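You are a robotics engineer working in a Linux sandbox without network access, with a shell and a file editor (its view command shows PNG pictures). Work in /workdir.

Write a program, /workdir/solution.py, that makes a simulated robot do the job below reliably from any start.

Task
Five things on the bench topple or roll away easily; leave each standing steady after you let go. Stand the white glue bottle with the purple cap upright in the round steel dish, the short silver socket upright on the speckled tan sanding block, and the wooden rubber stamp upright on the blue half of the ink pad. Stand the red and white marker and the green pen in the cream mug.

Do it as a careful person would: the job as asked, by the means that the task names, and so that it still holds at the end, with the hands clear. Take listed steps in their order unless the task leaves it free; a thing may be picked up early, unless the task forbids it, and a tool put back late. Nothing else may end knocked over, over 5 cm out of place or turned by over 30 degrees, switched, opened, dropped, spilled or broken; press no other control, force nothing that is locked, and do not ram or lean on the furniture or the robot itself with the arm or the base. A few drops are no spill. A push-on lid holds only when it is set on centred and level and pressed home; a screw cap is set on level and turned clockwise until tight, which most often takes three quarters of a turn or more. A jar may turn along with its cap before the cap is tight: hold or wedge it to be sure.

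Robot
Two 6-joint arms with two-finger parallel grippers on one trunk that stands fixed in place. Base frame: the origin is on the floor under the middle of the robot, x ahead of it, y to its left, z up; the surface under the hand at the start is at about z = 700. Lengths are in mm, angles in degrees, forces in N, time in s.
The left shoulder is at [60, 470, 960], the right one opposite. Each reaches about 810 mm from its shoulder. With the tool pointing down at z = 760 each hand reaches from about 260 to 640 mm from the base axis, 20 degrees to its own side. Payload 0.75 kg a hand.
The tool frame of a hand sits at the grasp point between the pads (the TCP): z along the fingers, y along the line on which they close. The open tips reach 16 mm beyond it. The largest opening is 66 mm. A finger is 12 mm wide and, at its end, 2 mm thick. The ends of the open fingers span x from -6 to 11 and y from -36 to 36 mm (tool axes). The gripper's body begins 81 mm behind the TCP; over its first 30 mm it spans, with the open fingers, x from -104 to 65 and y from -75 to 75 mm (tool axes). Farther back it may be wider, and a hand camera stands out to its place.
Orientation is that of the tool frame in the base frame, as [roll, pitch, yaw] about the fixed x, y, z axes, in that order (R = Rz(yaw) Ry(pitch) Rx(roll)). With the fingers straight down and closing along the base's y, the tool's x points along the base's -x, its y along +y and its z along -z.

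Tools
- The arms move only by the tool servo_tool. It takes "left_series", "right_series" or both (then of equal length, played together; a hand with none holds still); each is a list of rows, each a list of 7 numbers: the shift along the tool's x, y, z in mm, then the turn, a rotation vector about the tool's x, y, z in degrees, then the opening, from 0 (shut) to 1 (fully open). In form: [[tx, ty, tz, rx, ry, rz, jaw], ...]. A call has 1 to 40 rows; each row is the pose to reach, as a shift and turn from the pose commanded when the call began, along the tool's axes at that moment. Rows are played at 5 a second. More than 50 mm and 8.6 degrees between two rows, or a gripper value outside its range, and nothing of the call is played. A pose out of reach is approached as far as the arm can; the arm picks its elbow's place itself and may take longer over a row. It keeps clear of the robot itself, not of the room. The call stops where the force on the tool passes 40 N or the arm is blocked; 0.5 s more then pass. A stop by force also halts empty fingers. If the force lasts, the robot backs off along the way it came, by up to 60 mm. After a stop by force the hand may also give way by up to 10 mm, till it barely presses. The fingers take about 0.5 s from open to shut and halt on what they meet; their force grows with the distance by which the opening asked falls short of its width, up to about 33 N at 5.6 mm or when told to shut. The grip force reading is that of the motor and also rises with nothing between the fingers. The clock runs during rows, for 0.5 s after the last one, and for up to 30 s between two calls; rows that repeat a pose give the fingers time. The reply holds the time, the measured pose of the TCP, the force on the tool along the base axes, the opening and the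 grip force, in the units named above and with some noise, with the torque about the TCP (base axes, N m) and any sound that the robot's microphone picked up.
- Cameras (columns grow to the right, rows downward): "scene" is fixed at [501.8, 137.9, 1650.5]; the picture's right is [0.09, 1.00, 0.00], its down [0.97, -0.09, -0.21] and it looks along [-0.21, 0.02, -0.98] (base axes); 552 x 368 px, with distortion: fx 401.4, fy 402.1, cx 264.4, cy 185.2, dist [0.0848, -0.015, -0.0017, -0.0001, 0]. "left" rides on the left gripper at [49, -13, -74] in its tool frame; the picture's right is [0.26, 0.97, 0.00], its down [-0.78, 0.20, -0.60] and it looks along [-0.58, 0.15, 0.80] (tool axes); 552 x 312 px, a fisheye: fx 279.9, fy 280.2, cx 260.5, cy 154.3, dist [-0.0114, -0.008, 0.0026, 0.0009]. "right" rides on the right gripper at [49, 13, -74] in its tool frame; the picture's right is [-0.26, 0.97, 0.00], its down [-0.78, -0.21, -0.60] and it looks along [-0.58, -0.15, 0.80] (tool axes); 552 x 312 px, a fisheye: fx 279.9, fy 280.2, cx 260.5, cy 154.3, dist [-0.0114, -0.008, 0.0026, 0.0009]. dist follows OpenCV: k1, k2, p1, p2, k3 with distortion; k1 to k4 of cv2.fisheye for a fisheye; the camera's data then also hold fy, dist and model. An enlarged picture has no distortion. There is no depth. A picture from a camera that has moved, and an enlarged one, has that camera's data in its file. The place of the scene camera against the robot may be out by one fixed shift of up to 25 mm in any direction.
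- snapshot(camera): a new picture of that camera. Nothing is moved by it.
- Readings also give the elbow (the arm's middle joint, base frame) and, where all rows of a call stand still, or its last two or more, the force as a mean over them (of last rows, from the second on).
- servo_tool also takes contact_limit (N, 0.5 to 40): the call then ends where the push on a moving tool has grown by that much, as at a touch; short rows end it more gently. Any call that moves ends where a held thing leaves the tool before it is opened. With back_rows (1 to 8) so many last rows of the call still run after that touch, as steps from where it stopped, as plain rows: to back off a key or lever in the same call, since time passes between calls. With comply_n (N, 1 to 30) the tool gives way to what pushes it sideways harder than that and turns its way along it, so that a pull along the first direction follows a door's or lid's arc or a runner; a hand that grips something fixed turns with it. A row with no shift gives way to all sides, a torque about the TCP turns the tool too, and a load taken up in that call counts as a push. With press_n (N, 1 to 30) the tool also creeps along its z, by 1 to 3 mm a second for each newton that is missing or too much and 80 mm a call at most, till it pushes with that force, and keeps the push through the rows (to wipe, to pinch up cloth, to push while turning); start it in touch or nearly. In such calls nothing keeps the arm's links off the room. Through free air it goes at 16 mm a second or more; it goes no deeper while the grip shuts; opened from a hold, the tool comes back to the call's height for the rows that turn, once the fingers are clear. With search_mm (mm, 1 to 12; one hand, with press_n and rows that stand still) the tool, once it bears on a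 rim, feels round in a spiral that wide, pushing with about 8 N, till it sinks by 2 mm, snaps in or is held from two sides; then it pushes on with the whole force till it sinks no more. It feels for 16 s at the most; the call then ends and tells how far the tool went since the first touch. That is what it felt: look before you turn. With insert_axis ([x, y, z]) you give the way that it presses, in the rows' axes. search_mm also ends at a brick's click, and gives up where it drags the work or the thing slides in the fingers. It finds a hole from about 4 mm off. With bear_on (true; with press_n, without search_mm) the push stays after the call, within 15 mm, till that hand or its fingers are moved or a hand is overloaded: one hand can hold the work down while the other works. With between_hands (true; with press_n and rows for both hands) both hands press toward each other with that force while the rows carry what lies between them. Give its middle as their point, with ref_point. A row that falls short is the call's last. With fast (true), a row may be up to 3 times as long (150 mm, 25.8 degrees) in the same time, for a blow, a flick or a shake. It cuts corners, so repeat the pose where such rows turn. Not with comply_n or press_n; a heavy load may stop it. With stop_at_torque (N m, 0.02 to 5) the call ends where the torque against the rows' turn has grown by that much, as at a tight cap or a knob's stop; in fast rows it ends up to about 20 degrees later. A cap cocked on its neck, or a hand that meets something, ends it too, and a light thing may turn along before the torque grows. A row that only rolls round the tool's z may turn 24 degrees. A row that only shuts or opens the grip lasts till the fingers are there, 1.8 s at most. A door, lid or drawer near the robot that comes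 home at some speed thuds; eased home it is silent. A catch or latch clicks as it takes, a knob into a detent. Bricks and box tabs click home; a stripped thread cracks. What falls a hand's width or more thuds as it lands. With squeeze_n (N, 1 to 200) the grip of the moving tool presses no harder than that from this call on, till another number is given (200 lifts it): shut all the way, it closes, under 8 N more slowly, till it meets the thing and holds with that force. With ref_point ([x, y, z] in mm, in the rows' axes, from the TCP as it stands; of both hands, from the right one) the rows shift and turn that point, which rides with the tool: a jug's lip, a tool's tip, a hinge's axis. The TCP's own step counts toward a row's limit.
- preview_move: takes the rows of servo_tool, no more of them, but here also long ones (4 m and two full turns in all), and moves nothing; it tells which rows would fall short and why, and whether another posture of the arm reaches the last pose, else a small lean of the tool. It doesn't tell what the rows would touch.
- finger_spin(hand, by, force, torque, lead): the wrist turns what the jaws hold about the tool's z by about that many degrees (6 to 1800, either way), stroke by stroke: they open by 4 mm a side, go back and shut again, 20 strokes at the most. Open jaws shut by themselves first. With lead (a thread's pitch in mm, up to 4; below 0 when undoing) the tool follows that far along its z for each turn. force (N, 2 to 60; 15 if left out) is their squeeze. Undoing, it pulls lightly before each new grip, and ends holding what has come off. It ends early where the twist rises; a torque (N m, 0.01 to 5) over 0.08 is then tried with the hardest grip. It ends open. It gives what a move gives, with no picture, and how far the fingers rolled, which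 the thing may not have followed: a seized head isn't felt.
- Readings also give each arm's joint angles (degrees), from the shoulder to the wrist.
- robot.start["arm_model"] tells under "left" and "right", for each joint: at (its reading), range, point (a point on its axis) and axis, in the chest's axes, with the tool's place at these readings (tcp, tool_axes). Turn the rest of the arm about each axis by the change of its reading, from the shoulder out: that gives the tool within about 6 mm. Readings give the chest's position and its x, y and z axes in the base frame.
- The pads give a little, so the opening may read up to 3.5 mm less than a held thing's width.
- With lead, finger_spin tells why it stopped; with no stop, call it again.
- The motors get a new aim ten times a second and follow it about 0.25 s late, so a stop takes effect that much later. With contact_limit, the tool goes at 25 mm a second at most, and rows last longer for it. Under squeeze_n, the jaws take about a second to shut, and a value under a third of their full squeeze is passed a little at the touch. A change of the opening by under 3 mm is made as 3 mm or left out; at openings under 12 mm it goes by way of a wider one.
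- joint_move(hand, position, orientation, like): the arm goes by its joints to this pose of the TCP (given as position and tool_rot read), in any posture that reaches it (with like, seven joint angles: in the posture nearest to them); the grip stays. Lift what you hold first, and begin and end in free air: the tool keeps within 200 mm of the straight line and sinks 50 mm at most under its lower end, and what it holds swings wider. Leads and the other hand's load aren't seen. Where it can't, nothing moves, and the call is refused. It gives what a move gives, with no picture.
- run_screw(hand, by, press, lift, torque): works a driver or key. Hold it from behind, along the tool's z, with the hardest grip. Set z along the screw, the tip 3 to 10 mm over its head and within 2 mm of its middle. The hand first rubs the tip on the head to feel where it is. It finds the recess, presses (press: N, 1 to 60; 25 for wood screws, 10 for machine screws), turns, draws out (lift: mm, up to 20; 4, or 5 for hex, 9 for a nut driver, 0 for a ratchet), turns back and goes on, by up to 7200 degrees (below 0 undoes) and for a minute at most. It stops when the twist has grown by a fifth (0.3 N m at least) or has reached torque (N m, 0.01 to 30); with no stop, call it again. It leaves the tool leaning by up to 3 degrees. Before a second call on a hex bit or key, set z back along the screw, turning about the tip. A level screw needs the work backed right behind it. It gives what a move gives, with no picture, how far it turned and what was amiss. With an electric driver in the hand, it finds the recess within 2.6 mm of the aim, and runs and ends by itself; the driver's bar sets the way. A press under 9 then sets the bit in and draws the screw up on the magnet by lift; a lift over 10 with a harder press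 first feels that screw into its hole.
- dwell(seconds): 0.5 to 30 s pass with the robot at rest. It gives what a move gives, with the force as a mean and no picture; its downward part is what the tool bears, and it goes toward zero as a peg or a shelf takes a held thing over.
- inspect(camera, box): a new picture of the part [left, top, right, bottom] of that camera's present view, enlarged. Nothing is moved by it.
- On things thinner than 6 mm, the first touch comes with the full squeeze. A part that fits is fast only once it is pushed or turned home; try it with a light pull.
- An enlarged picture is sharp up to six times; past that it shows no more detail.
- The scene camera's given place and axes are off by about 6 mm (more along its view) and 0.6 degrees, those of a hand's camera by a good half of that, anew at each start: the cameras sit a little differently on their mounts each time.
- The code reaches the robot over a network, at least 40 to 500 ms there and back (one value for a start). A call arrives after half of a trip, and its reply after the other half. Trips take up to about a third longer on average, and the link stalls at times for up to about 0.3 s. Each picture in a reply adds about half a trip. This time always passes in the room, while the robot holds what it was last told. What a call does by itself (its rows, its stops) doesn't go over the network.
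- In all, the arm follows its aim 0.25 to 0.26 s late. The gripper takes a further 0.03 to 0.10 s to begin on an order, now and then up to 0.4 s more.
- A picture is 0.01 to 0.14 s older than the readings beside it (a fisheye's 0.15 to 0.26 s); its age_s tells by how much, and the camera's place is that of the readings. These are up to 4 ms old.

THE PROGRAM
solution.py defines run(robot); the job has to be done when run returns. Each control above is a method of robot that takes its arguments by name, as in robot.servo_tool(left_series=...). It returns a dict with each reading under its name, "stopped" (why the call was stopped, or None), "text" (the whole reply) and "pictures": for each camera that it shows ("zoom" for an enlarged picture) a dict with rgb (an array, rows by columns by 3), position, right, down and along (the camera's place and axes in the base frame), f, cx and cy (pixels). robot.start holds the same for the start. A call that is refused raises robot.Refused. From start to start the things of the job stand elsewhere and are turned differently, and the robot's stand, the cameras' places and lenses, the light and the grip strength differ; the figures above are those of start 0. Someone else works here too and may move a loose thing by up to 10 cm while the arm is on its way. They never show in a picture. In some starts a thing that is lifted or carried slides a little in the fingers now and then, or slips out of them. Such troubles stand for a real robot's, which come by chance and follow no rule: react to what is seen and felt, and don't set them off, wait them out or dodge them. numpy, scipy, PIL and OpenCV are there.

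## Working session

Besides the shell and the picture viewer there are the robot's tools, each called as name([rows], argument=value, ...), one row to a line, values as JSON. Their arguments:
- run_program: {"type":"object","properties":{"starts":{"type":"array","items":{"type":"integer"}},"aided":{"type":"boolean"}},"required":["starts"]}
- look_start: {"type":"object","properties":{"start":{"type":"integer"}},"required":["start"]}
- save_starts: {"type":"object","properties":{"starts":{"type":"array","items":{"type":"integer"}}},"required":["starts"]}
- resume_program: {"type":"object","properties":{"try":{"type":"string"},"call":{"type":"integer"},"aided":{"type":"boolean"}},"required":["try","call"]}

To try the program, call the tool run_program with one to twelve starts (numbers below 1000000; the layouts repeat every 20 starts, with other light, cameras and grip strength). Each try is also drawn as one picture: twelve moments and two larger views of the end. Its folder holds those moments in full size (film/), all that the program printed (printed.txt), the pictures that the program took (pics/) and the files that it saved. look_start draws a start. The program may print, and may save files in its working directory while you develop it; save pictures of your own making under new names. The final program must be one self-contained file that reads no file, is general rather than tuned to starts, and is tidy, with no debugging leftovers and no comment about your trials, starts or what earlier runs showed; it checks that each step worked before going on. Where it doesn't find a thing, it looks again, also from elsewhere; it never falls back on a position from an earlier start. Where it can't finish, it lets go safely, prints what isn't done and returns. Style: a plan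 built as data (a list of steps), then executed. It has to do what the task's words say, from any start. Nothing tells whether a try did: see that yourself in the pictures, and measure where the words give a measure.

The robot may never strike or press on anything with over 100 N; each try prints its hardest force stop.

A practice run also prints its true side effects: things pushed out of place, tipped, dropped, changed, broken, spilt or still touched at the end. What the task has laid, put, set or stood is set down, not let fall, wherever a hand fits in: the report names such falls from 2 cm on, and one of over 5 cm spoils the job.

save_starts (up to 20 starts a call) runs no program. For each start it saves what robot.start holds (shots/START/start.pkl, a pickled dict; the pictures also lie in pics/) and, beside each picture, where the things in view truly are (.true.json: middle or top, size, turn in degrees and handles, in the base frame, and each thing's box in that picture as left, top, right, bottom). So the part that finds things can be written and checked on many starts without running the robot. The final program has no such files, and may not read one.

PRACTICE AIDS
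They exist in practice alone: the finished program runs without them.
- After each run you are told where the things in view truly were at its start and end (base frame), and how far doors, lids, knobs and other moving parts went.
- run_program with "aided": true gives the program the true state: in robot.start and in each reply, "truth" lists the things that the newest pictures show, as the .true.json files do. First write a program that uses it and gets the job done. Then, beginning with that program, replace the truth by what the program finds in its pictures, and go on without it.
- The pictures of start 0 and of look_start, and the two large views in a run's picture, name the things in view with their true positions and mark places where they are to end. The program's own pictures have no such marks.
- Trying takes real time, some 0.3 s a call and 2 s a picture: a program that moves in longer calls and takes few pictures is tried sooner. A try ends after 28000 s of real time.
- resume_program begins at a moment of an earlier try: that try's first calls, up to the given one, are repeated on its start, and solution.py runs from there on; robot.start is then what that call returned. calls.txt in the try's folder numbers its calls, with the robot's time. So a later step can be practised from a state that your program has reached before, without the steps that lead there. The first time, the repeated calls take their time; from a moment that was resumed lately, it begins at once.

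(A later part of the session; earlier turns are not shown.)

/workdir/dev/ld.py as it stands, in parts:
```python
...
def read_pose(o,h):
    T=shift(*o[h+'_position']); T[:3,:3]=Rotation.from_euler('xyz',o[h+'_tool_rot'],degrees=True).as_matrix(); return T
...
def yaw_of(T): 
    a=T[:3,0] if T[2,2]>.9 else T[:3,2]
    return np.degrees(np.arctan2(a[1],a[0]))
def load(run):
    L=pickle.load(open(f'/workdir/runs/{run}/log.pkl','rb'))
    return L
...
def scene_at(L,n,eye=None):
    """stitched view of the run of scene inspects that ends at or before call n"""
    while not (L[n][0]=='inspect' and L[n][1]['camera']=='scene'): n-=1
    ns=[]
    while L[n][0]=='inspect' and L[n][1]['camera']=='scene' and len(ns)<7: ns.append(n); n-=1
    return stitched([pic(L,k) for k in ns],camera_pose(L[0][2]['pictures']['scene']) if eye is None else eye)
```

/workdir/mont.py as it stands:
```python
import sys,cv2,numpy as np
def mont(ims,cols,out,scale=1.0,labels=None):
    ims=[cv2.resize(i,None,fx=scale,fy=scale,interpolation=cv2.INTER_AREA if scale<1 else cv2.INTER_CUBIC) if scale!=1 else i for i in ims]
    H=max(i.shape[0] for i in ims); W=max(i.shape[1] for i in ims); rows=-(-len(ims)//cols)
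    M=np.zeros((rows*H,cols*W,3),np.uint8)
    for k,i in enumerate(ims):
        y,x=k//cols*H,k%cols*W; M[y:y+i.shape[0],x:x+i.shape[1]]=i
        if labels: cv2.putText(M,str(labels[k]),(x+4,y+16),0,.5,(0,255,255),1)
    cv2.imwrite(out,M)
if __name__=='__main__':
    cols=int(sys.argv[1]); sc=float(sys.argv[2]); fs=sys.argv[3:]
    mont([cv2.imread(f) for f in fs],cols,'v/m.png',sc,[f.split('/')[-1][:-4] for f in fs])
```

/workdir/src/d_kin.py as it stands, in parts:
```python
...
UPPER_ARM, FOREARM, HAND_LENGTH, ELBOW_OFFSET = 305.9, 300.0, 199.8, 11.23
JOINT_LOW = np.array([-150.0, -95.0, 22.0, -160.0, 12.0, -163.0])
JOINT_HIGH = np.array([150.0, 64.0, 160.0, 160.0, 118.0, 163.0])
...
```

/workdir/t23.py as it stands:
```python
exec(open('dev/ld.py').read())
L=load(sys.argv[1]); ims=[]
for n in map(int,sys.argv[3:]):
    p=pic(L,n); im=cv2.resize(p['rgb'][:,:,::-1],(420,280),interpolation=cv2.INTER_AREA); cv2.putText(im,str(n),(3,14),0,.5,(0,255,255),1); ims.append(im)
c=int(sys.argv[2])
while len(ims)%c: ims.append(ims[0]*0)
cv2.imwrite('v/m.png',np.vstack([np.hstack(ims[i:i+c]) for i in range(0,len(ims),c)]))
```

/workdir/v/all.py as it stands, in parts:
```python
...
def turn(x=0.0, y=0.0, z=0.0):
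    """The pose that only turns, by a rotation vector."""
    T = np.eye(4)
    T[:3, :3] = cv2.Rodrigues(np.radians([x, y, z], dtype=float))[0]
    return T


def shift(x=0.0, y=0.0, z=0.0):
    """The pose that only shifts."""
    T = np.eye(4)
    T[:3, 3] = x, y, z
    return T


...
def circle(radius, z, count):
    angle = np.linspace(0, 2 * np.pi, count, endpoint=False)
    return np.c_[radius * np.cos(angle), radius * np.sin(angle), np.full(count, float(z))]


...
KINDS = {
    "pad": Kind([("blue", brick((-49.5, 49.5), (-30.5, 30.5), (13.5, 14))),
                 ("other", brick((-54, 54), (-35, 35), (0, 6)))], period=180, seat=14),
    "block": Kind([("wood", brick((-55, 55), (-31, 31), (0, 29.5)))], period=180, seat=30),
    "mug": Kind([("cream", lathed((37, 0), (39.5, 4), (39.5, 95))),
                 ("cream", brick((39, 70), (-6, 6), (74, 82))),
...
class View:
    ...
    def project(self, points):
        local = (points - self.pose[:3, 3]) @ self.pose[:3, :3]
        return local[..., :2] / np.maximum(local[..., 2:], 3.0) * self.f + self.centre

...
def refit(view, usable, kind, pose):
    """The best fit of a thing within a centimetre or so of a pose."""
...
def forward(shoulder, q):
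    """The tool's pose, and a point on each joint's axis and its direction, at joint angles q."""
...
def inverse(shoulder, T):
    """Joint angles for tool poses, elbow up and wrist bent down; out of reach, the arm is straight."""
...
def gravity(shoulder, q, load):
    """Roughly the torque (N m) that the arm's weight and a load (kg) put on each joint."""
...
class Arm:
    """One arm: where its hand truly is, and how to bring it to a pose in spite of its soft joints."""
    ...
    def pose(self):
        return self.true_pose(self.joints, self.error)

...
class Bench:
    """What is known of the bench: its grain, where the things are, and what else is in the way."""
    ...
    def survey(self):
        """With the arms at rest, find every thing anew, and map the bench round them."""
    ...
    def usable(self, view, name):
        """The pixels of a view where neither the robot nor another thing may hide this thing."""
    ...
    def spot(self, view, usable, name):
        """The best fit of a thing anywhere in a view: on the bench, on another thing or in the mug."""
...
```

View /workdir/v/m.png

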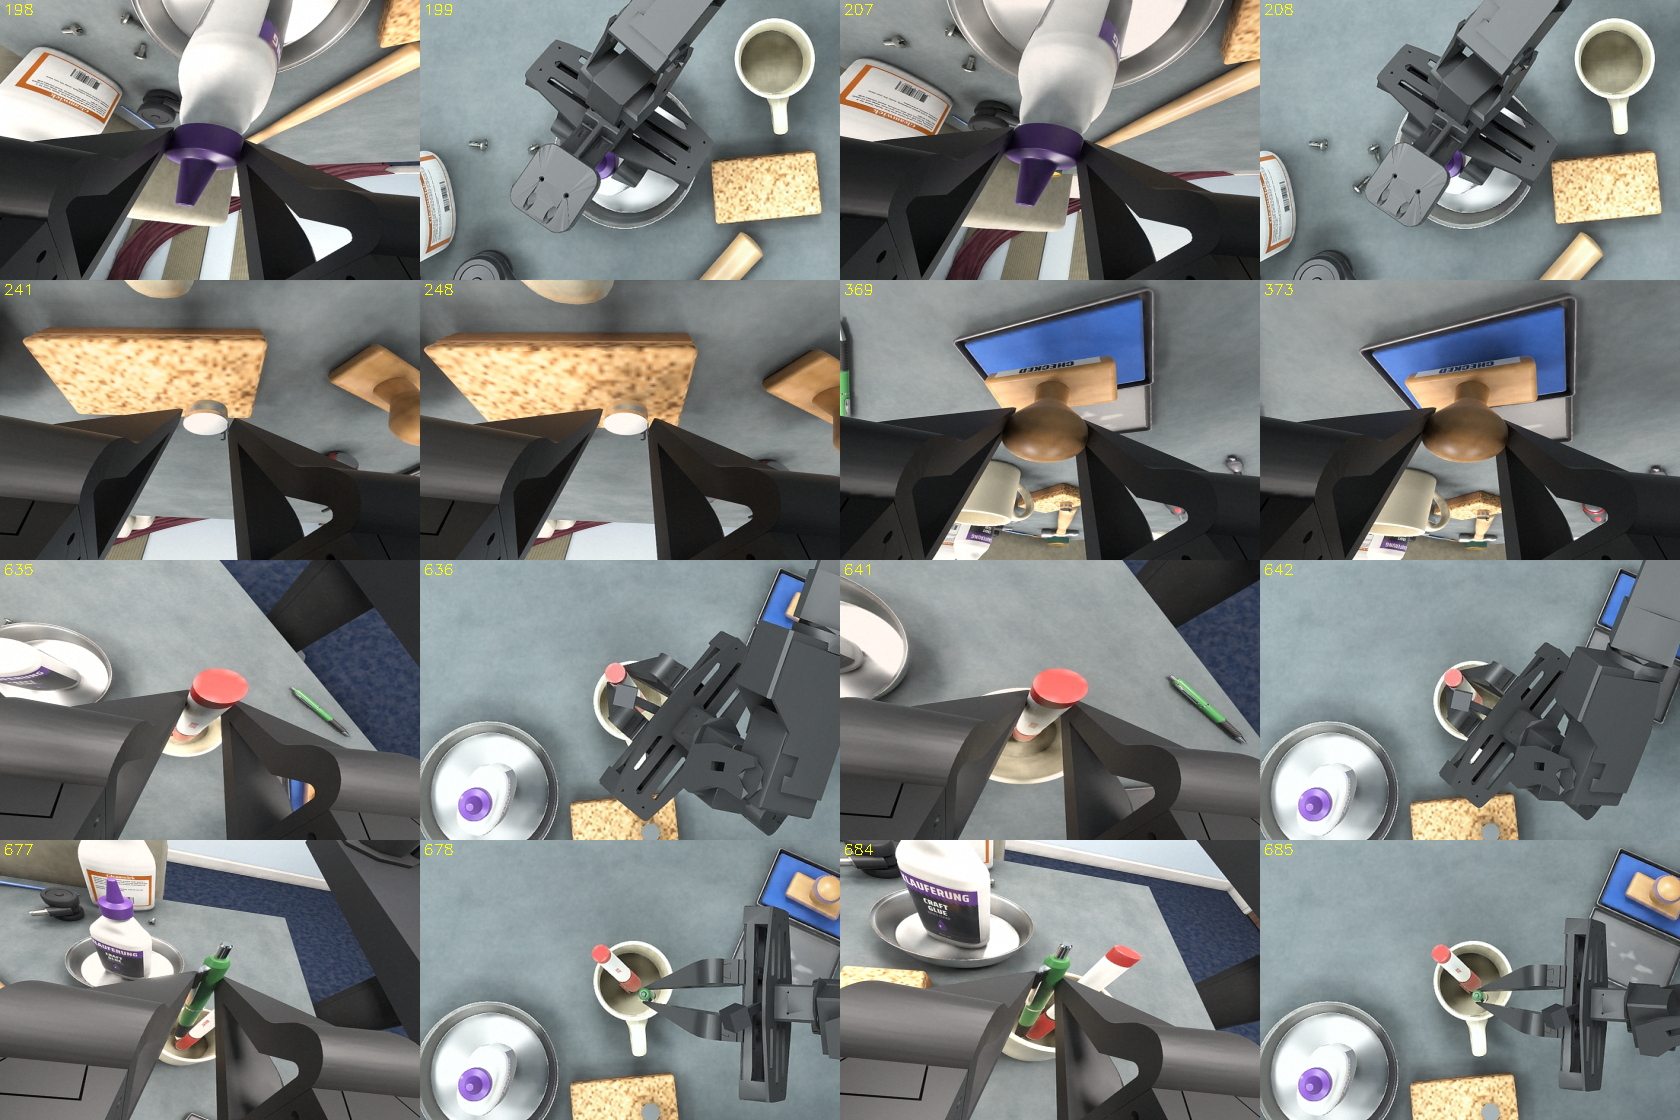

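```bash
cd /workdir; cat > t24.py <<'EOF'
exec(open('dev/ld.py').read())
L=load('006_start0')
cmd={}; rows=[]; dirty=0
for n,(c,k,o) in enumerate(L):
    if c=='start': 
        for h in('left','right'): cmd[h]=read_pose(o,h)
    if c=='joint_move':
        T=shift(*k['position']); T[:3,:3]=Rotation.from_euler('xyz',k['orientation'],degrees=True).as_matrix(); cmd[k['hand']]=T; dirty=0
    if c=='servo_tool':
        h='left' if 'left_series' in k else 'right'; r=k[h+'_series'][-1]
        cmd[h]=cmd[h]@shift(*r[:3])@turn(*r[3:6])
        if o['stopped']: cmd[h]=read_pose(o,h); dirty=1
        sh=np.array([60,470 if h=='left' else -470,960.])
        q=inverse(sh,read_pose(o,h)); qc=inverse(sh,cmd[h]); T,P,A=forward(sh,q)
        F=np.array(o[h+'_ft_force']); M=np.array(o[h+'_ft_torque']); Fm=np.array(o.get(h+'_mean force',F))
        tau=np.cross(A[:3],(P[3]-P[:3])/1000)@F
        if h=='left': rows.append(np.r_[n,dirty,bool(o['stopped']),q,q-qc,tau,A[3:]@M,gravity(sh,q,0),F,o[h+'_finger_gap']])
R=np.array(rows); ok=(R[:,1]==0); X=[]
for j in range(6):
    A=np.c_[np.ones(len(R)),R[:,15+j],R[:,21+j]]
    s=least_squares(lambda x:A[ok]@x-R[ok,9+j],np.zeros(3),loss='soft_l1',f_scale=.1); print(j,s.x.round(3),np.percentile(np.abs(s.fun),[50,90])); X.append(R[:,9+j]-A@s.x)
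X=np.array(X).T
for r,x in zip(R,X):
    if 26<r[0]<52 or 76<r[0]<92 or 444<r[0]<451 or 472<r[0]<479: print(int(r[0]),int(r[2]),'res',x,'e',r[9:12],'tau',r[15:18],'gap',r[-1])
print(L[31][2]['text'][-500:])
EOF
python3 t24.py
```

```text
0 [-0.01  0.25  0.  ] [0.09 0.27]
1 [-0.03  0.36  0.14] [0.15 0.5 ]
2 [0.17 0.21 0.03] [0.16 0.46]
3 [-0.06  0.71  1.21] [0.18 0.51]
4 [0.03 0.51 0.31] [0.16 0.43]
5 [0.01 0.01 0.  ] [0.24 0.63]
27 0 res [-0.06 -0.11  0.2   0.49 -0.15 -0.66] e [0.04 3.38 1.23] tau [0.39 6.25 3.47] gap 28.9
28 0 res [-0.03  0.1   0.15  0.29 -0.02 -0.13] e [0.13 3.39 1.18] tau [0.68 5.73 3.43] gap 28.9
29 0 res [-0.04 -0.24  0.    0.45  0.08 -0.38] e [-0.16  0.87  0.93] tau [-0.46 -0.79  2.9 ] gap 28.9
30 0 res [-0.07 -0.14 -0.16  0.5   0.41 -0.38] e [-0.22  0.93  0.67] tau [-0.58 -0.98  2.41] gap 28.9
31 1 res [-0.11 -1.47 -0.93  0.07  0.09 -0.01] e [0. 0. 0.] tau [0.49 0.16 2.89] gap 28.9
32 1 res [ 0.04 -1.13 -0.89  0.06  0.07 -0.01] e [0. 0. 0.] tau [-0.13 -0.78  2.73] gap 28.9
33 0 res [ 0.29 -0.64 -0.28 -0.28 -0.6   0.16] e [ 0.32  2.34 -0.34] tau [ 0.17  4.96 -1.67] gap 28.9
34 0 res [ 0.24 -0.68 -0.3  -0.55 -0.66  0.19] e [ 0.28  2.21 -0.33] tau [ 0.2   4.94 -1.52] gap 28.9
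35 0 res [ 0.1  -0.66 -0.54 -0.12 -0.62  0.01] e [ 0.2  -0.21 -0.66] tau [ 0.43 -1.86 -1.89] gap 28.9
37 0 res [ 0.06 -0.6  -0.27 -0.66 -0.55  0.41] e [ 0.04  1.63 -0.36] tau [-0.03  3.09 -1.8 ] gap 28.9
38 0 res [ 0.33 -0.58 -0.52 -0.9  -0.2   0.85] e [0.34 1.72 0.32] tau [0.08 3.27 2.59] gap 28.9
39 0 res [ 0.47 -0.98 -0.75 -0.84 -0.02  0.91] e [ 0.37  1.67 -0.49] tau [-0.38  4.26 -0.12] gap 28.9
40 0 res [ 0.28 -1.09 -0.81 -0.25  0.01  0.27] e [ 0.22  1.63 -0.42] tau [-0.21  4.45  0.48] gap 28.9
42 0 res [ 0.08 -0.73 -0.92 -0.02  0.09 -0.18] e [-0.06  0.93 -0.57] tau [-0.54  1.51  0.33] gap 28.9
44 0 res [ 0.14 -0.08 -0.86 -1.03  0.19 -0.51] e [ 0.05 -1.67 -1.37] tau [-0.32 -7.53 -3.71] gap 28.9
45 0 res [ 0.01 -0.77 -0.46 -0.86 -0.45  0.45] e [-0.04 -0.46  0.03] tau [-0.2  -2.28  0.97] gap 28.9
46 0 res [ 0.06 -1.48 -0.08 -1.31 -0.1   0.97] e [-0.01 -0.44  0.02] tau [-0.27 -0.26 -0.85] gap 50.9
47 0 res [ 0.07 -0.73 -0.27 -1.17 -0.8   1.14] e [ 0.05  1.66 -0.17] tau [-0.08  3.9  -0.91] gap 50.9
48 0 res [ 0.09  0.62 -0.35 -1.49 -0.99  1.42] e [ 0.07  1.65 -0.14] tau [-0.06  0.11 -0.39] gap 66.1
49 0 res [ 0.09 -1.06  0.44  0.59 -1.28  0.44] e [0.16 0.49 0.38] tau [ 0.28  2.87 -1.69] gap 66.1
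50 0 res [-0.86 -1.37  1.07  1.22 -1.6  -1.03] e [-0.8  -0.22  1.09] tau [ 0.24  2.57 -1.33] gap 66.1
78 0 res [ 0.15  0.46 -0.78 -0.03  0.7  -0.04] e [ 0.23  1.32 -0.83] tau [ 0.38 -1.64 -1.7 ] gap 28.5
79 1 res [-0.04 -1.41 -0.8   0.09  0.09 -0.01] e [0. 0. 0.] tau [ 0.19 -0.09  2.33] gap 28.5
80 0 res [-0.05 -1.19 -0.89  0.12  0.12 -0.36] e [-0.    0.72  0.04] tau [0.22 1.29 2.9 ] gap 28.5
81 1 res [ 0.07 -1.5  -0.86  0.12  0.07 -0.01] e [0. 0. 0.] tau [-0.28  0.17  2.58] gap 28.5
82 0 res [ 0.19 -1.6  -0.54 -0.25 -0.02  0.5 ] e [0.27 0.35 0.39] tau [0.35 1.4  2.94] gap 28.1
83 1 res [ 0.17 -1.28 -0.86  0.06  0.11 -0.01] e [0. 0. 0.] tau [-0.66 -0.43  2.61] gap 28.1
84 0 res [ 0.26 -1.98  0.46 -0.34 -0.61  0.29] e [0.15 0.2  1.39] tau [-0.43  2.06  2.92] gap 28.1
85 1 res [ 0.09 -1.08 -0.89  0.1   0.09 -0.01] e [0. 0. 0.] tau [-0.35 -0.94  2.74] gap 28.1
86 0 res [ 0.16 -0.83 -1.4  -0.01  0.73 -0.24] e [ 0.12  0.44 -0.56] tau [-0.13 -0.44  2.48] gap 28.1
87 0 res [ 0.21 -0.25 -1.52  0.34  0.67 -0.3 ] e [ 0.34  3.2  -1.5 ] tau [ 0.56  5.77 -1.31] gap 28.1
88 0 res [ 0.25 -0.42 -1.11  0.59 -0.07 -0.01] e [ 0.37 -0.47 -1.56] tau [ 0.54 -3.95 -3.58] gap 28.1
90 0 res [ 0.31 -0.5  -1.06  0.8  -0.05  0.11] e [ 0.36  1.26 -1.35] tau [ 0.23  1.09 -2.79] gap 28.1
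91 0 res [ 0.33 -0.68 -1.4   0.58  0.22  0.37] e [ 0.59  1.21 -1.3 ] tau [ 1.09  1.44 -0.95] gap 28.1
445 0 res [-0.07  0.1  -0.24  0.29 -0.2  -0.39] e [ 0.17  1.78 -0.45] tau [ 0.99  1.8  -2.14] gap 38.4
446 1 res [-0.13 -1.06  0.04 -0.1  -0.23 -0.01] e [0. 0. 0.] tau [ 0.56  0.06 -1.31] gap 15.6
447 0 res [-0.12 -0.96  0.12 -0.41 -0.34  0.25] e [-0.02 -0.03  0.08] tau [ 0.42 -0.27 -1.36] gap 35.7
448 0 res [ 0.07 -1.11 -0.01  0.18 -0.3  -0.02] e [-0.12  1.28  0.03] tau [-0.73  3.93 -1.  ] gap 35.7
449 0 res [-0.05 -0.73 -0.56  0.25 -0.2  -0.22] e [-0.08  1.26 -0.49] tau [-0.1   3.69 -1.05] gap 35.7
450 0 res [-1.56 -0.11 -0.48  0.92  0.04 -1.51] e [-1.45  1.04 -0.15] tau [0.47 2.57 0.15] gap 35.7
473 0 res [ 0.03  0.04  0.32 -0.49 -0.41  0.14] e [ 0.21  1.79 -0.1 ] tau [ 0.75  2.04 -3.09] gap 38.4
474 1 res [ 0.15 -1.    0.13 -0.13 -0.09 -0.01] e [0. 0. 0.] tau [-0.57 -0.03 -1.71] gap 15.6
475 0 res [ 0.15 -1.1  -0.55  0.3   0.35 -0.15] e [-0.01  0.03 -0.03] tau [-0.61  0.31  1.33] gap 35.7
476 0 res [ 0.03 -0.88 -0.27 -0.23  0.12  0.06] e [-0.14  1.43 -0.26] tau [-0.68  3.77 -1.12] gap 35.7
477 0 res [-0.02 -0.89 -0.1   0.27 -0.2  -0.27] e [0.01 1.06 0.26] tau [0.13 3.43 0.35] gap 35.7
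478 0 res [-0.8   0.11 -0.63  0.68  0.26 -0.52] e [-0.7   1.1   0.02] tau [0.41 2.11 1.68] gap 35.7
t_finger_gap: 66.1
right_grip_force: 0.0
right_joint angles: [94.7, -31.2, 0.0, 115.7, -0.1, 96.6, -0.2]
right_elbow: [69.0, -574.0, 1248.0]
left joints allow a turn about the tool's z of: [160.0, -180.0]
chest position: [-0.1, 0.2, 960.0]
chest axes: [[1.0, 0.0, 0.0], [0.0, 1.0, 0.0], [0.0, 0.0, 1.0]]
stops so far: 1, the hardest at 40 N
stopped in row 3 (left hand): the force on the tool passed its limit at 40 N (the readings are from after the stop); the commanded pose is now the measured one
```

```bash
cd /workdir; cat t19.py; sed -i 's/JOINT_LOW = np.array(\[-150.0, -95.0, 22.0/JOINT_LOW = np.array([-150.0, -95.0, 58.0/' src/d_kin.py; time python3 t19.py 2>&1 | cut -c1-200
```

```text
exec(open('dev/ld.py').read())
import json
def layout(i):
    ts=[]
    for c in ['scene','left','right']: ts+=json.load(open(f'shots/{i}/pics/000_{c}.true.json'))['things']
    T=truth(ts); P={}
    if 'dish' not in T: T['dish']=(np.array([665,113,714.]),0,0)
    for n,(c,y,_) in T.items():
        P[n]=shift(c[0],c[1],700)@(turn(z=y+90*(1 if n=='marker' else -1))@KINDS[n].rests[0] if not KINDS[n].stands else turn(z=y))
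    return P
def desc(arm,T):
    q=arm.joints_for(T); z=T[:3,2]; return f"t{np.degrees(np.arccos(-z[2]))*(1 if T[2,0]<=0 else -1):.0f} m{joint_room(q):.0f}"
if __name__=='__main__':
  for i in map(int,sys.argv[1:]) if sys.argv[1:] else range(20):
    class R: start=pickle.load(open(f'shots/{i}/start.pkl','rb'))
    arms=[Arm(R,h) for h in ('left','right')]; B=Bench(R,arms); B.poses=layout(i); B.room[130:500,300:1200]=99; o=[]; t=time.time()
    for name,where in PLAN:
      for rep in range(2):
        try: m,w=plan_move(B,name,where)
        except Setback as e: o.append(f'{name} FAIL'); break
        a=m.arm; g=B.poses[name]@np.linalg.inv(m.hold); p=m.goal@np.linalg.inv(m.hold); r=''
        try:
            a.reading=a.rest; a.held=None; a.opening=m.opening; route(a,B.obstacles(a),g@shift(z=-APPROACH))
            a.reading=shift(z=14)@g; a.held=name; a.hold=m.hold; B.poses.pop(name); a.opening=0; legs=route(a,B.obstacles(a),shift(z=hover_height(w))@p)
            r=f" h{max(carried(forward(a.shoulder,l)[0]@m.hold,KINDS[name].cloud)[...,2].min(1).max() for l in legs)-700:.0f}"
            a.held=None; B.poses[name]=m.goal; a.opening=release_gap(name); a.reading=p@shift(z=-APPROACH); route(a,B.obstacles(a),a.rest)
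        except Setback as e: r=' NOROUTE'+str(a.held)
        a.held=None
        B.poses[name]=m.goal
        if w=='mug': d=m.goal[:3,2]*np.sign(m.goal[2,2]); B.poses[name]=leaning(name,B.poses['mug'],np.degrees(np.arctan2(d[1],d[0])),m.goal[2,2]<0)
        o.append(f"{name[:3]} {a.side[0]} {m.cost:.1f} {desc(a,g)}>{desc(a,p)}{r}{'' if w else ' RELAY'}")
        if w: break
    print(i,' | '.join(o),round(time.time()-t))
0 bot l 1.2 t44 m18>t44 m10 h94 | soc l 1.9 t24 m19>t24 m4 h164 | sta l 0.7 t24 m14>t24 m12 h50 | mar l 1.8 t23 m17>t-50 m16 h178 | pen l 3.6 t25 m14>t-62 m17 h150 4
1 bot l 1.2 t44 m16>t44 m10 h124 | soc l 2.0 t24 m16>t24 m6 h164 | sta l 0.1 t14 m18>t14 m17 h46 | mar l 1.5 t30 m14>t-42 m15 h148 | pen l 3.8 t25 m12>t-62 m18 h150 4
2 bot r 0.7 t34 m22>t34 m19 h94 | soc l 1.1 t24 m11>t24 m10 h122 | sta l 0.1 t14 m14>t14 m19 h46 | mar l 2.7 t12 m16>t-65 m14 h178 | pen l 3.9 t25 m14>t-50 m20 h179 4
3 bot r 0.0 t4 m33>t4 m23 h76 | soc r 1.8 t14 m21>t14 m3 h114 | sta l 0.3 t14 m11>t14 m19 h46 | mar r 2.1 t15 m20>t-57 m14 h164 | pen l 4.2 t8 m18>t-76 m12 h153 4
4 bot r 0.7 t34 m35>t34 m18 h124 | soc l 1.1 t24 m24>t24 m10 h164 | sta l 0.4 t14 m11>t14 m14 h51 | mar l 1.8 t25 m17>t-50 m15 h178 | pen l 4.2 t18 m11>t-69 m8 h166 4
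5 bot r 0.4 t24 m10>t24 m21 h62 RELAY | bot l 2.4 t54 m19>t54 m5 h124 | soc l 0.4 t24 m20>t24 m16 h162 | sta l 0.0 t4 m24>t4 m20 h46 | mar l 3.8 t30 m7>t-51 m15 h218 | pen l 4.0 t15 m7>t-69 m17 h150 5
6 bot r 0.7 t34 m41>t34 m18 h124 | soc l 1.9 t24 m17>t24 m7 h162 | sta l 0.3 t14 m18>t14 m22 h46 | mar r 4.5 t36 m23>t-54 m2 h149 | pen l 4.3 t8 m25>t-76 m5 h220 4
7 bot r 0.1 t14 m23>t14 m21 h76 | soc r 1.9 t34 m13>t34 m6 h122 | sta l 1.8 t44 m7>t44 m21 h76 | mar r 1.8 t31 m16>t-42 m21 h178 | pen r 3.1 t30 m11>t-54 m16 h180 4
8 bot l 1.2 t44 m19>t44 m10 h124 | soc l 2.3 t24 m13>t24 m9 h162 | sta l 0.1 t4 m24>t4 m20 h47 | mar l 1.8 t23 m20>t-50 m15 h148 | pen l 3.0 t30 m16>t-42 m24 h220 4
9 bot r 0.1 t14 m19>t14 m21 h94 | socket FAIL | sta l 0.4 t24 m14>t24 m14 h46 | mar r 1.8 t30 m15>t-42 m14 h178 | pen l 3.8 t23 m9>t-61 m9 h150 17
10 bot r 0.0 t4 m19>t4 m30 h94 | soc r 0.6 t24 m20>t24 m16 h92 | sta l 0.8 t24 m7>t24 m28 h76 | mar r 1.5 t38 m13>t-35 m21 h218 | pen r 4.8 t18 m20>t-69 m28 h180 4
11 bot r 0.0 t4 m31>t4 m30 h77 | soc r 0.4 t24 m24>t24 m16 h92 | sta l 3.2 t54 m1>t54 m19 h146 | mar r 1.9 t31 m22>t-42 m21 h178 | pen r 3.1 t45 m13>t-27 m17 h224 4
12 bot r 0.1 t14 m18>t14 m21 h94 | soc r 1.7 t34 m24>t34 m5 h122 | sta l 0.8 t34 m13>t34 m24 h76 | mar r 1.6 t30 m24>t-42 m22 h148 | pen l 3.1 t23 m12>t-61 m12 h180 4
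13 bot l 1.0 t34 m18>t34 m7 h94 | soc l 2.3 t4 m1>t4 m16 h164 RELAY | soc l 0.9 t34 m17>t34 m11 h92 | sta l 0.1 t4 m14>t4 m22 h48 | mar l 1.9 t15 m20>t-57 m15 h178 | pen l 3.9 t25 m15>t-62 m15 h180 6
14 bot r 0.0 t4 m17>t4 m23 h73 | soc r 0.9 t24 m15>t24 m9 h224 | sta l 0.4 t24 m15>t24 m33 h76 | mar l 2.0 t38 m10>t-46 m10 h149 | pen r 3.2 t30 m19>t-54 m13 h180 4
15 bot r 0.0 t4 m20>t4 m23 h94 | soc r 0.9 t24 m12>t24 m10 h164 | sta l 1.6 t34 m3>t34 m23 h76 | mar r 1.7 t45 m14>t-39 m15 h224 | pen l 4.2 t25 m14>t-62 m20 h270 3
16 bot l 1.2 t44 m16>t44 m10 h124 | soc l 1.8 t24 m17>t24 m4 h164 | sta l 0.7 t24 m14>t24 m12 h50 | mar l 1.5 t30 m21>t-42 m19 h148 | pen l 3.7 t25 m16>t-62 m20 h150 4
17 bot r 0.3 t14 m14>t14 m31 h164 | soc r 1.3 t4 m10>t4 m9 h74 | sta r 1.3 t34 m10>t34 m6 h46 | mar r 1.7 t39 m14>t-35 m22 h166 | pen r 4.6 t0 m21>t-84 m21 h180 4
18 bot r 0.0 t4 m30>t4 m23 h94 | soc r 1.1 t24 m22>t24 m10 h164 | sta l 2.7 t34 m3>t34 m9 h79 | mar r 4.9 t21 m7>t-66 m28 h148 | pen l 5.3 t53 m7>t-31 m11 h150 3
19 bot r 0.2 t14 m17>t14 m12 h74 | soc r 1.2 t34 m15>t34 m9 h92 | sta l 1.1 t34 m9>t34 m17 h46 | mar r 2.0 t23 m15>t-50 m13 h178 | pen l 4.4 t25 m17>t-50 m8 h149 3
real	1m31.391s
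user	1m30.619s
sys	0m0.374s
```

```bash
cd /workdir; cat > t25.py <<'EOF'
exec(open('dev/ld.py').read())
L=load('006_start0')
v=scene_at(L,263); v0=scene_at(L,9)
class R: start=L[0][2]
arms=[Arm(R,h) for h in ('left','right')]; B=Bench(R,arms)
for a in arms: a.reading=a.rest
B.scene_view=lambda about=None: v0
t=time.time(); B.survey(); print(time.time()-t, B.eye[:3,3])
for n,p in B.poses.items(): f=refit(v0,B.usable(v0,n),KINDS[n],p); print(n,p[:3,3],round(f.score,2),round(f.shown,2))
v.pose=B.eye
u=B.usable(v,'socket')
f=refit(v,u,KINDS['socket'],shift(617,180,730)); print(f.pose[:3,3],f.score,f.shown)
v=scene_at(L,390,B.eye)
for a in range(0,180,30):
    f=refit(v,B.usable(v,'stamp'),KINDS['stamp'],shift(407,385,714)@turn(z=a)); print(a,f.pose[:3,3],round(yaw_of(f.pose)),f.score,f.shown)
v=scene_at(L,700,B.eye)
for n in('marker','pen'):
    f=B.spot(v,B.usable(v,n),n); print(n,f.score,f.shown,f.pose[:3,3],f.pose[:3,2])
print(len(B.clutter),B.clutter[:,2].max())
im=v0.rgb[:,:,::-1].copy()
for p in v0.project(B.clutter).astype(int): cv2.circle(im,tuple(p),2,(0,0,255),-1)
cv2.imwrite('v/a.png',im[350:])
EOF
python3 t25.py
```

```text
9.184072971343994 [ 501.8   137.9  1666.91]
pad [404.54 386.4  700.  ] 0.88 1.0
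block [612.59 153.96 700.  ] 0.91 1.0
mug [482.49 174.39 700.  ] 0.77 1.0
dish [562.93  13.88 700.  ] 0.81 1.0
bottle [379.75 -34.65 700.  ] 0.82 1.0
stamp [617.15 283.38 700.  ] 0.93 1.0
marker [344.56 159.34 709.  ] 0.7 1.0
pen [290.6  323.92 705.  ] 0.77 1.0
socket [398.51 187.96 700.  ] 0.91 1.0
[616.32 179.58 730.  ] 0.28495 1.0
0 [403.5 386.9 714. ] 15 0.3329903930425644 1.0
30 [405.4 388.4 714. ] 58 0.5861120000481606 1.0
60 [405.5 387.2 714. ] 63 0.5922568589448929 1.0
90 [405.4 387.3 714. ] 63 0.5925973206758499 1.0
120 [399.8 384.3 714. ] 101 0.2608640342950821 1.0
150 [415.7 388.8 714. ] 170 0.2795441150665283 1.0
marker 0.3158607907879298 0.9057142857142857 [489.57 183.83 714.5 ] [-0.39 -0.4   0.83]
pen 0.6565883730006963 0.9371428571428572 [506.8  203.94 830.22] [-0.26 -0.49 -0.83]
2332 975.0
```

View /workdir/v/a.png

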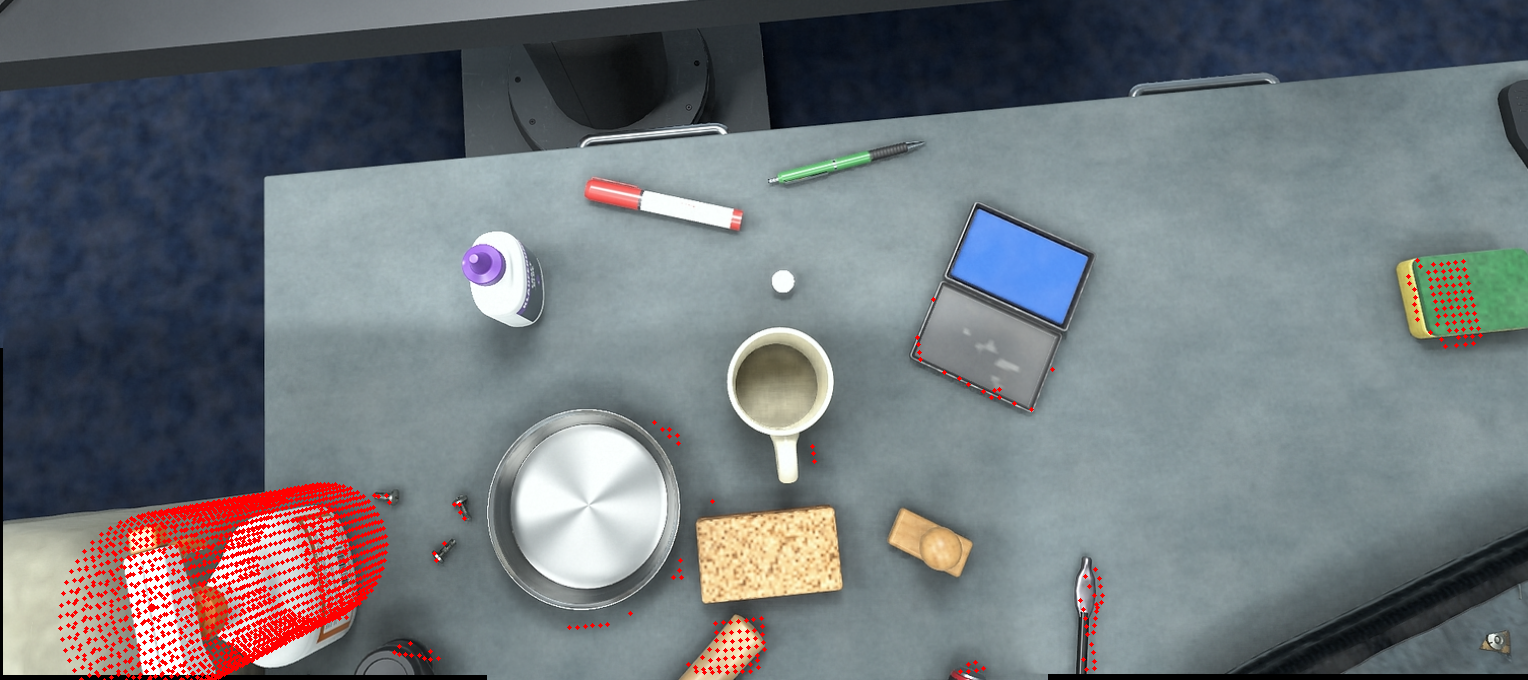

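```bash
cd /workdir; python3 t23.py 006_start0 3 69 76 89 99 128 198; sed -n '159,166p;180,194p' runs/006_start0/trace.txt | cut -c1-170
```

```text
[161] believe True [0.5 0.3 -0.2 0.1 -0.2 -0.1] sd [0.5 0.6 0.5] lens [-0.0 3.2 -3.0]
[162] follow l p5 touch at [329 -68 860] miss [-0.4 -7.3 13.0] dq [-0.42 -0.74 -0.68 0.09 -0.49 -0.14] h [-1 1 1 -1 -1 1] gap 28.1 F [-6 10 22]
[163] touch_down 10.5 after [-0.2 -9.8 10.5]
[164] set_fingers 51 -> 51.3
[165] follow l p12 touch at [314 -20 910] miss [-1.5 -0.1 -22.9] dq [-0.11 2.41 0.11 -0.37 -0.48 -0.45] h [1 -1 1 1 1 0] gap 51.3 F [10 -17 -4]
[166] set_fingers 66.0 -> 66.1
[168] follow l p40 at [59 276 1070] miss [5.6 -10.7 -7.8] dq [3.80 2.56 -0.11 -2.02 -1.21 3.52] h [-1 -1 1 1 1 -1] gap 66.1 F [-1 -12 6]
[176] spot bottle 0.84 1.00 [326 -30 788] z1.00
[186] follow l p12 at [329 -28 847] miss [-0.7 1.3 -0.8] dq [-0.03 -0.11 0.30 0.10 -0.02 -0.25] h [1 1 -1 1 -1 -1] gap 52.8 F [-7 15 4]
[187] follow l p12 at [331 -30 847] miss [0.8 -0.2 -1.3] dq [0.04 0.22 -0.09 0.35 -0.11 -0.16] h [1 1 -1 1 -1 -1] gap 52.8 F [-7 16 4]
[188] follow l p12 at [329 -26 851] miss [-0.4 3.4 3.0] dq [0.05 -0.86 0.95 0.45 -0.15 -0.24] h [1 -1 1 -1 -1 -1] gap 52.8 F [6 -20 -6]
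[189] follow l p12 at [323 -34 848] miss [-7.0 -4.5 0.1] dq [-0.86 0.10 -0.12 0.28 -0.08 -0.15] h [-1 1 -1 -1 1 -1] gap 52.8 F [-5 17 2]
[190] believe True [0.0 -0.1 -0.1 0.0 -0.0 0.0] sd [0.6 0.6 0.4] lens [-0.0 3.2 -3.0]
[190] verdict bottle hand True score 0.69 shown 0.96 d [0.6 -0.3 0.0]
[191] set_fingers 27 -> 29.3
[192] set_fingers 0.0 -> 29.3
[193] follow l p12 touch at [321 -37 863] miss [-1.3 -1.4 0.4] dq [-0.07 -0.05 0.08 -0.31 -0.43 0.32] h [-1 -1 -1 -1 1 1] gap 29.3 F [1 1 -13]
[194] follow l p28 at [319 -39 894] miss [-2.6 -2.8 1.0] dq [-0.26 0.08 -0.32 -0.47 0.00 0.40] h [-1 -1 -1 -1 1 1] gap 29.3 F [-0 1 -14]
[196] follow l p28 at [564 19 939] miss [3.8 3.6 -3.1] dq [0.42 0.32 -0.07 0.11 -0.04 0.17] h [1 1 -1 -1 1 1] gap 29.3 F [-26 26 -7]
[197] follow l p28 at [558 14 908] miss [-2.3 -1.3 -3.9] dq [-0.14 0.51 -0.51 -0.38 0.74 0.48] h [-1 1 1 1 -1 -1] gap 29.3 F [6 -7 4]
[198] believe True [-0.6 -0.4 0.2 -0.0 0.0 0.1] sd [2.8 2.3 1.7] lens [-0.0 3.2 -3.0]
[198] verdict dish hand None score 0.33 shown 0.23 d [0.1 0.3 0.0]
[199] verdict dish scene None score 0.22 shown 0.13 d [0.0 0.5 0.0]
```

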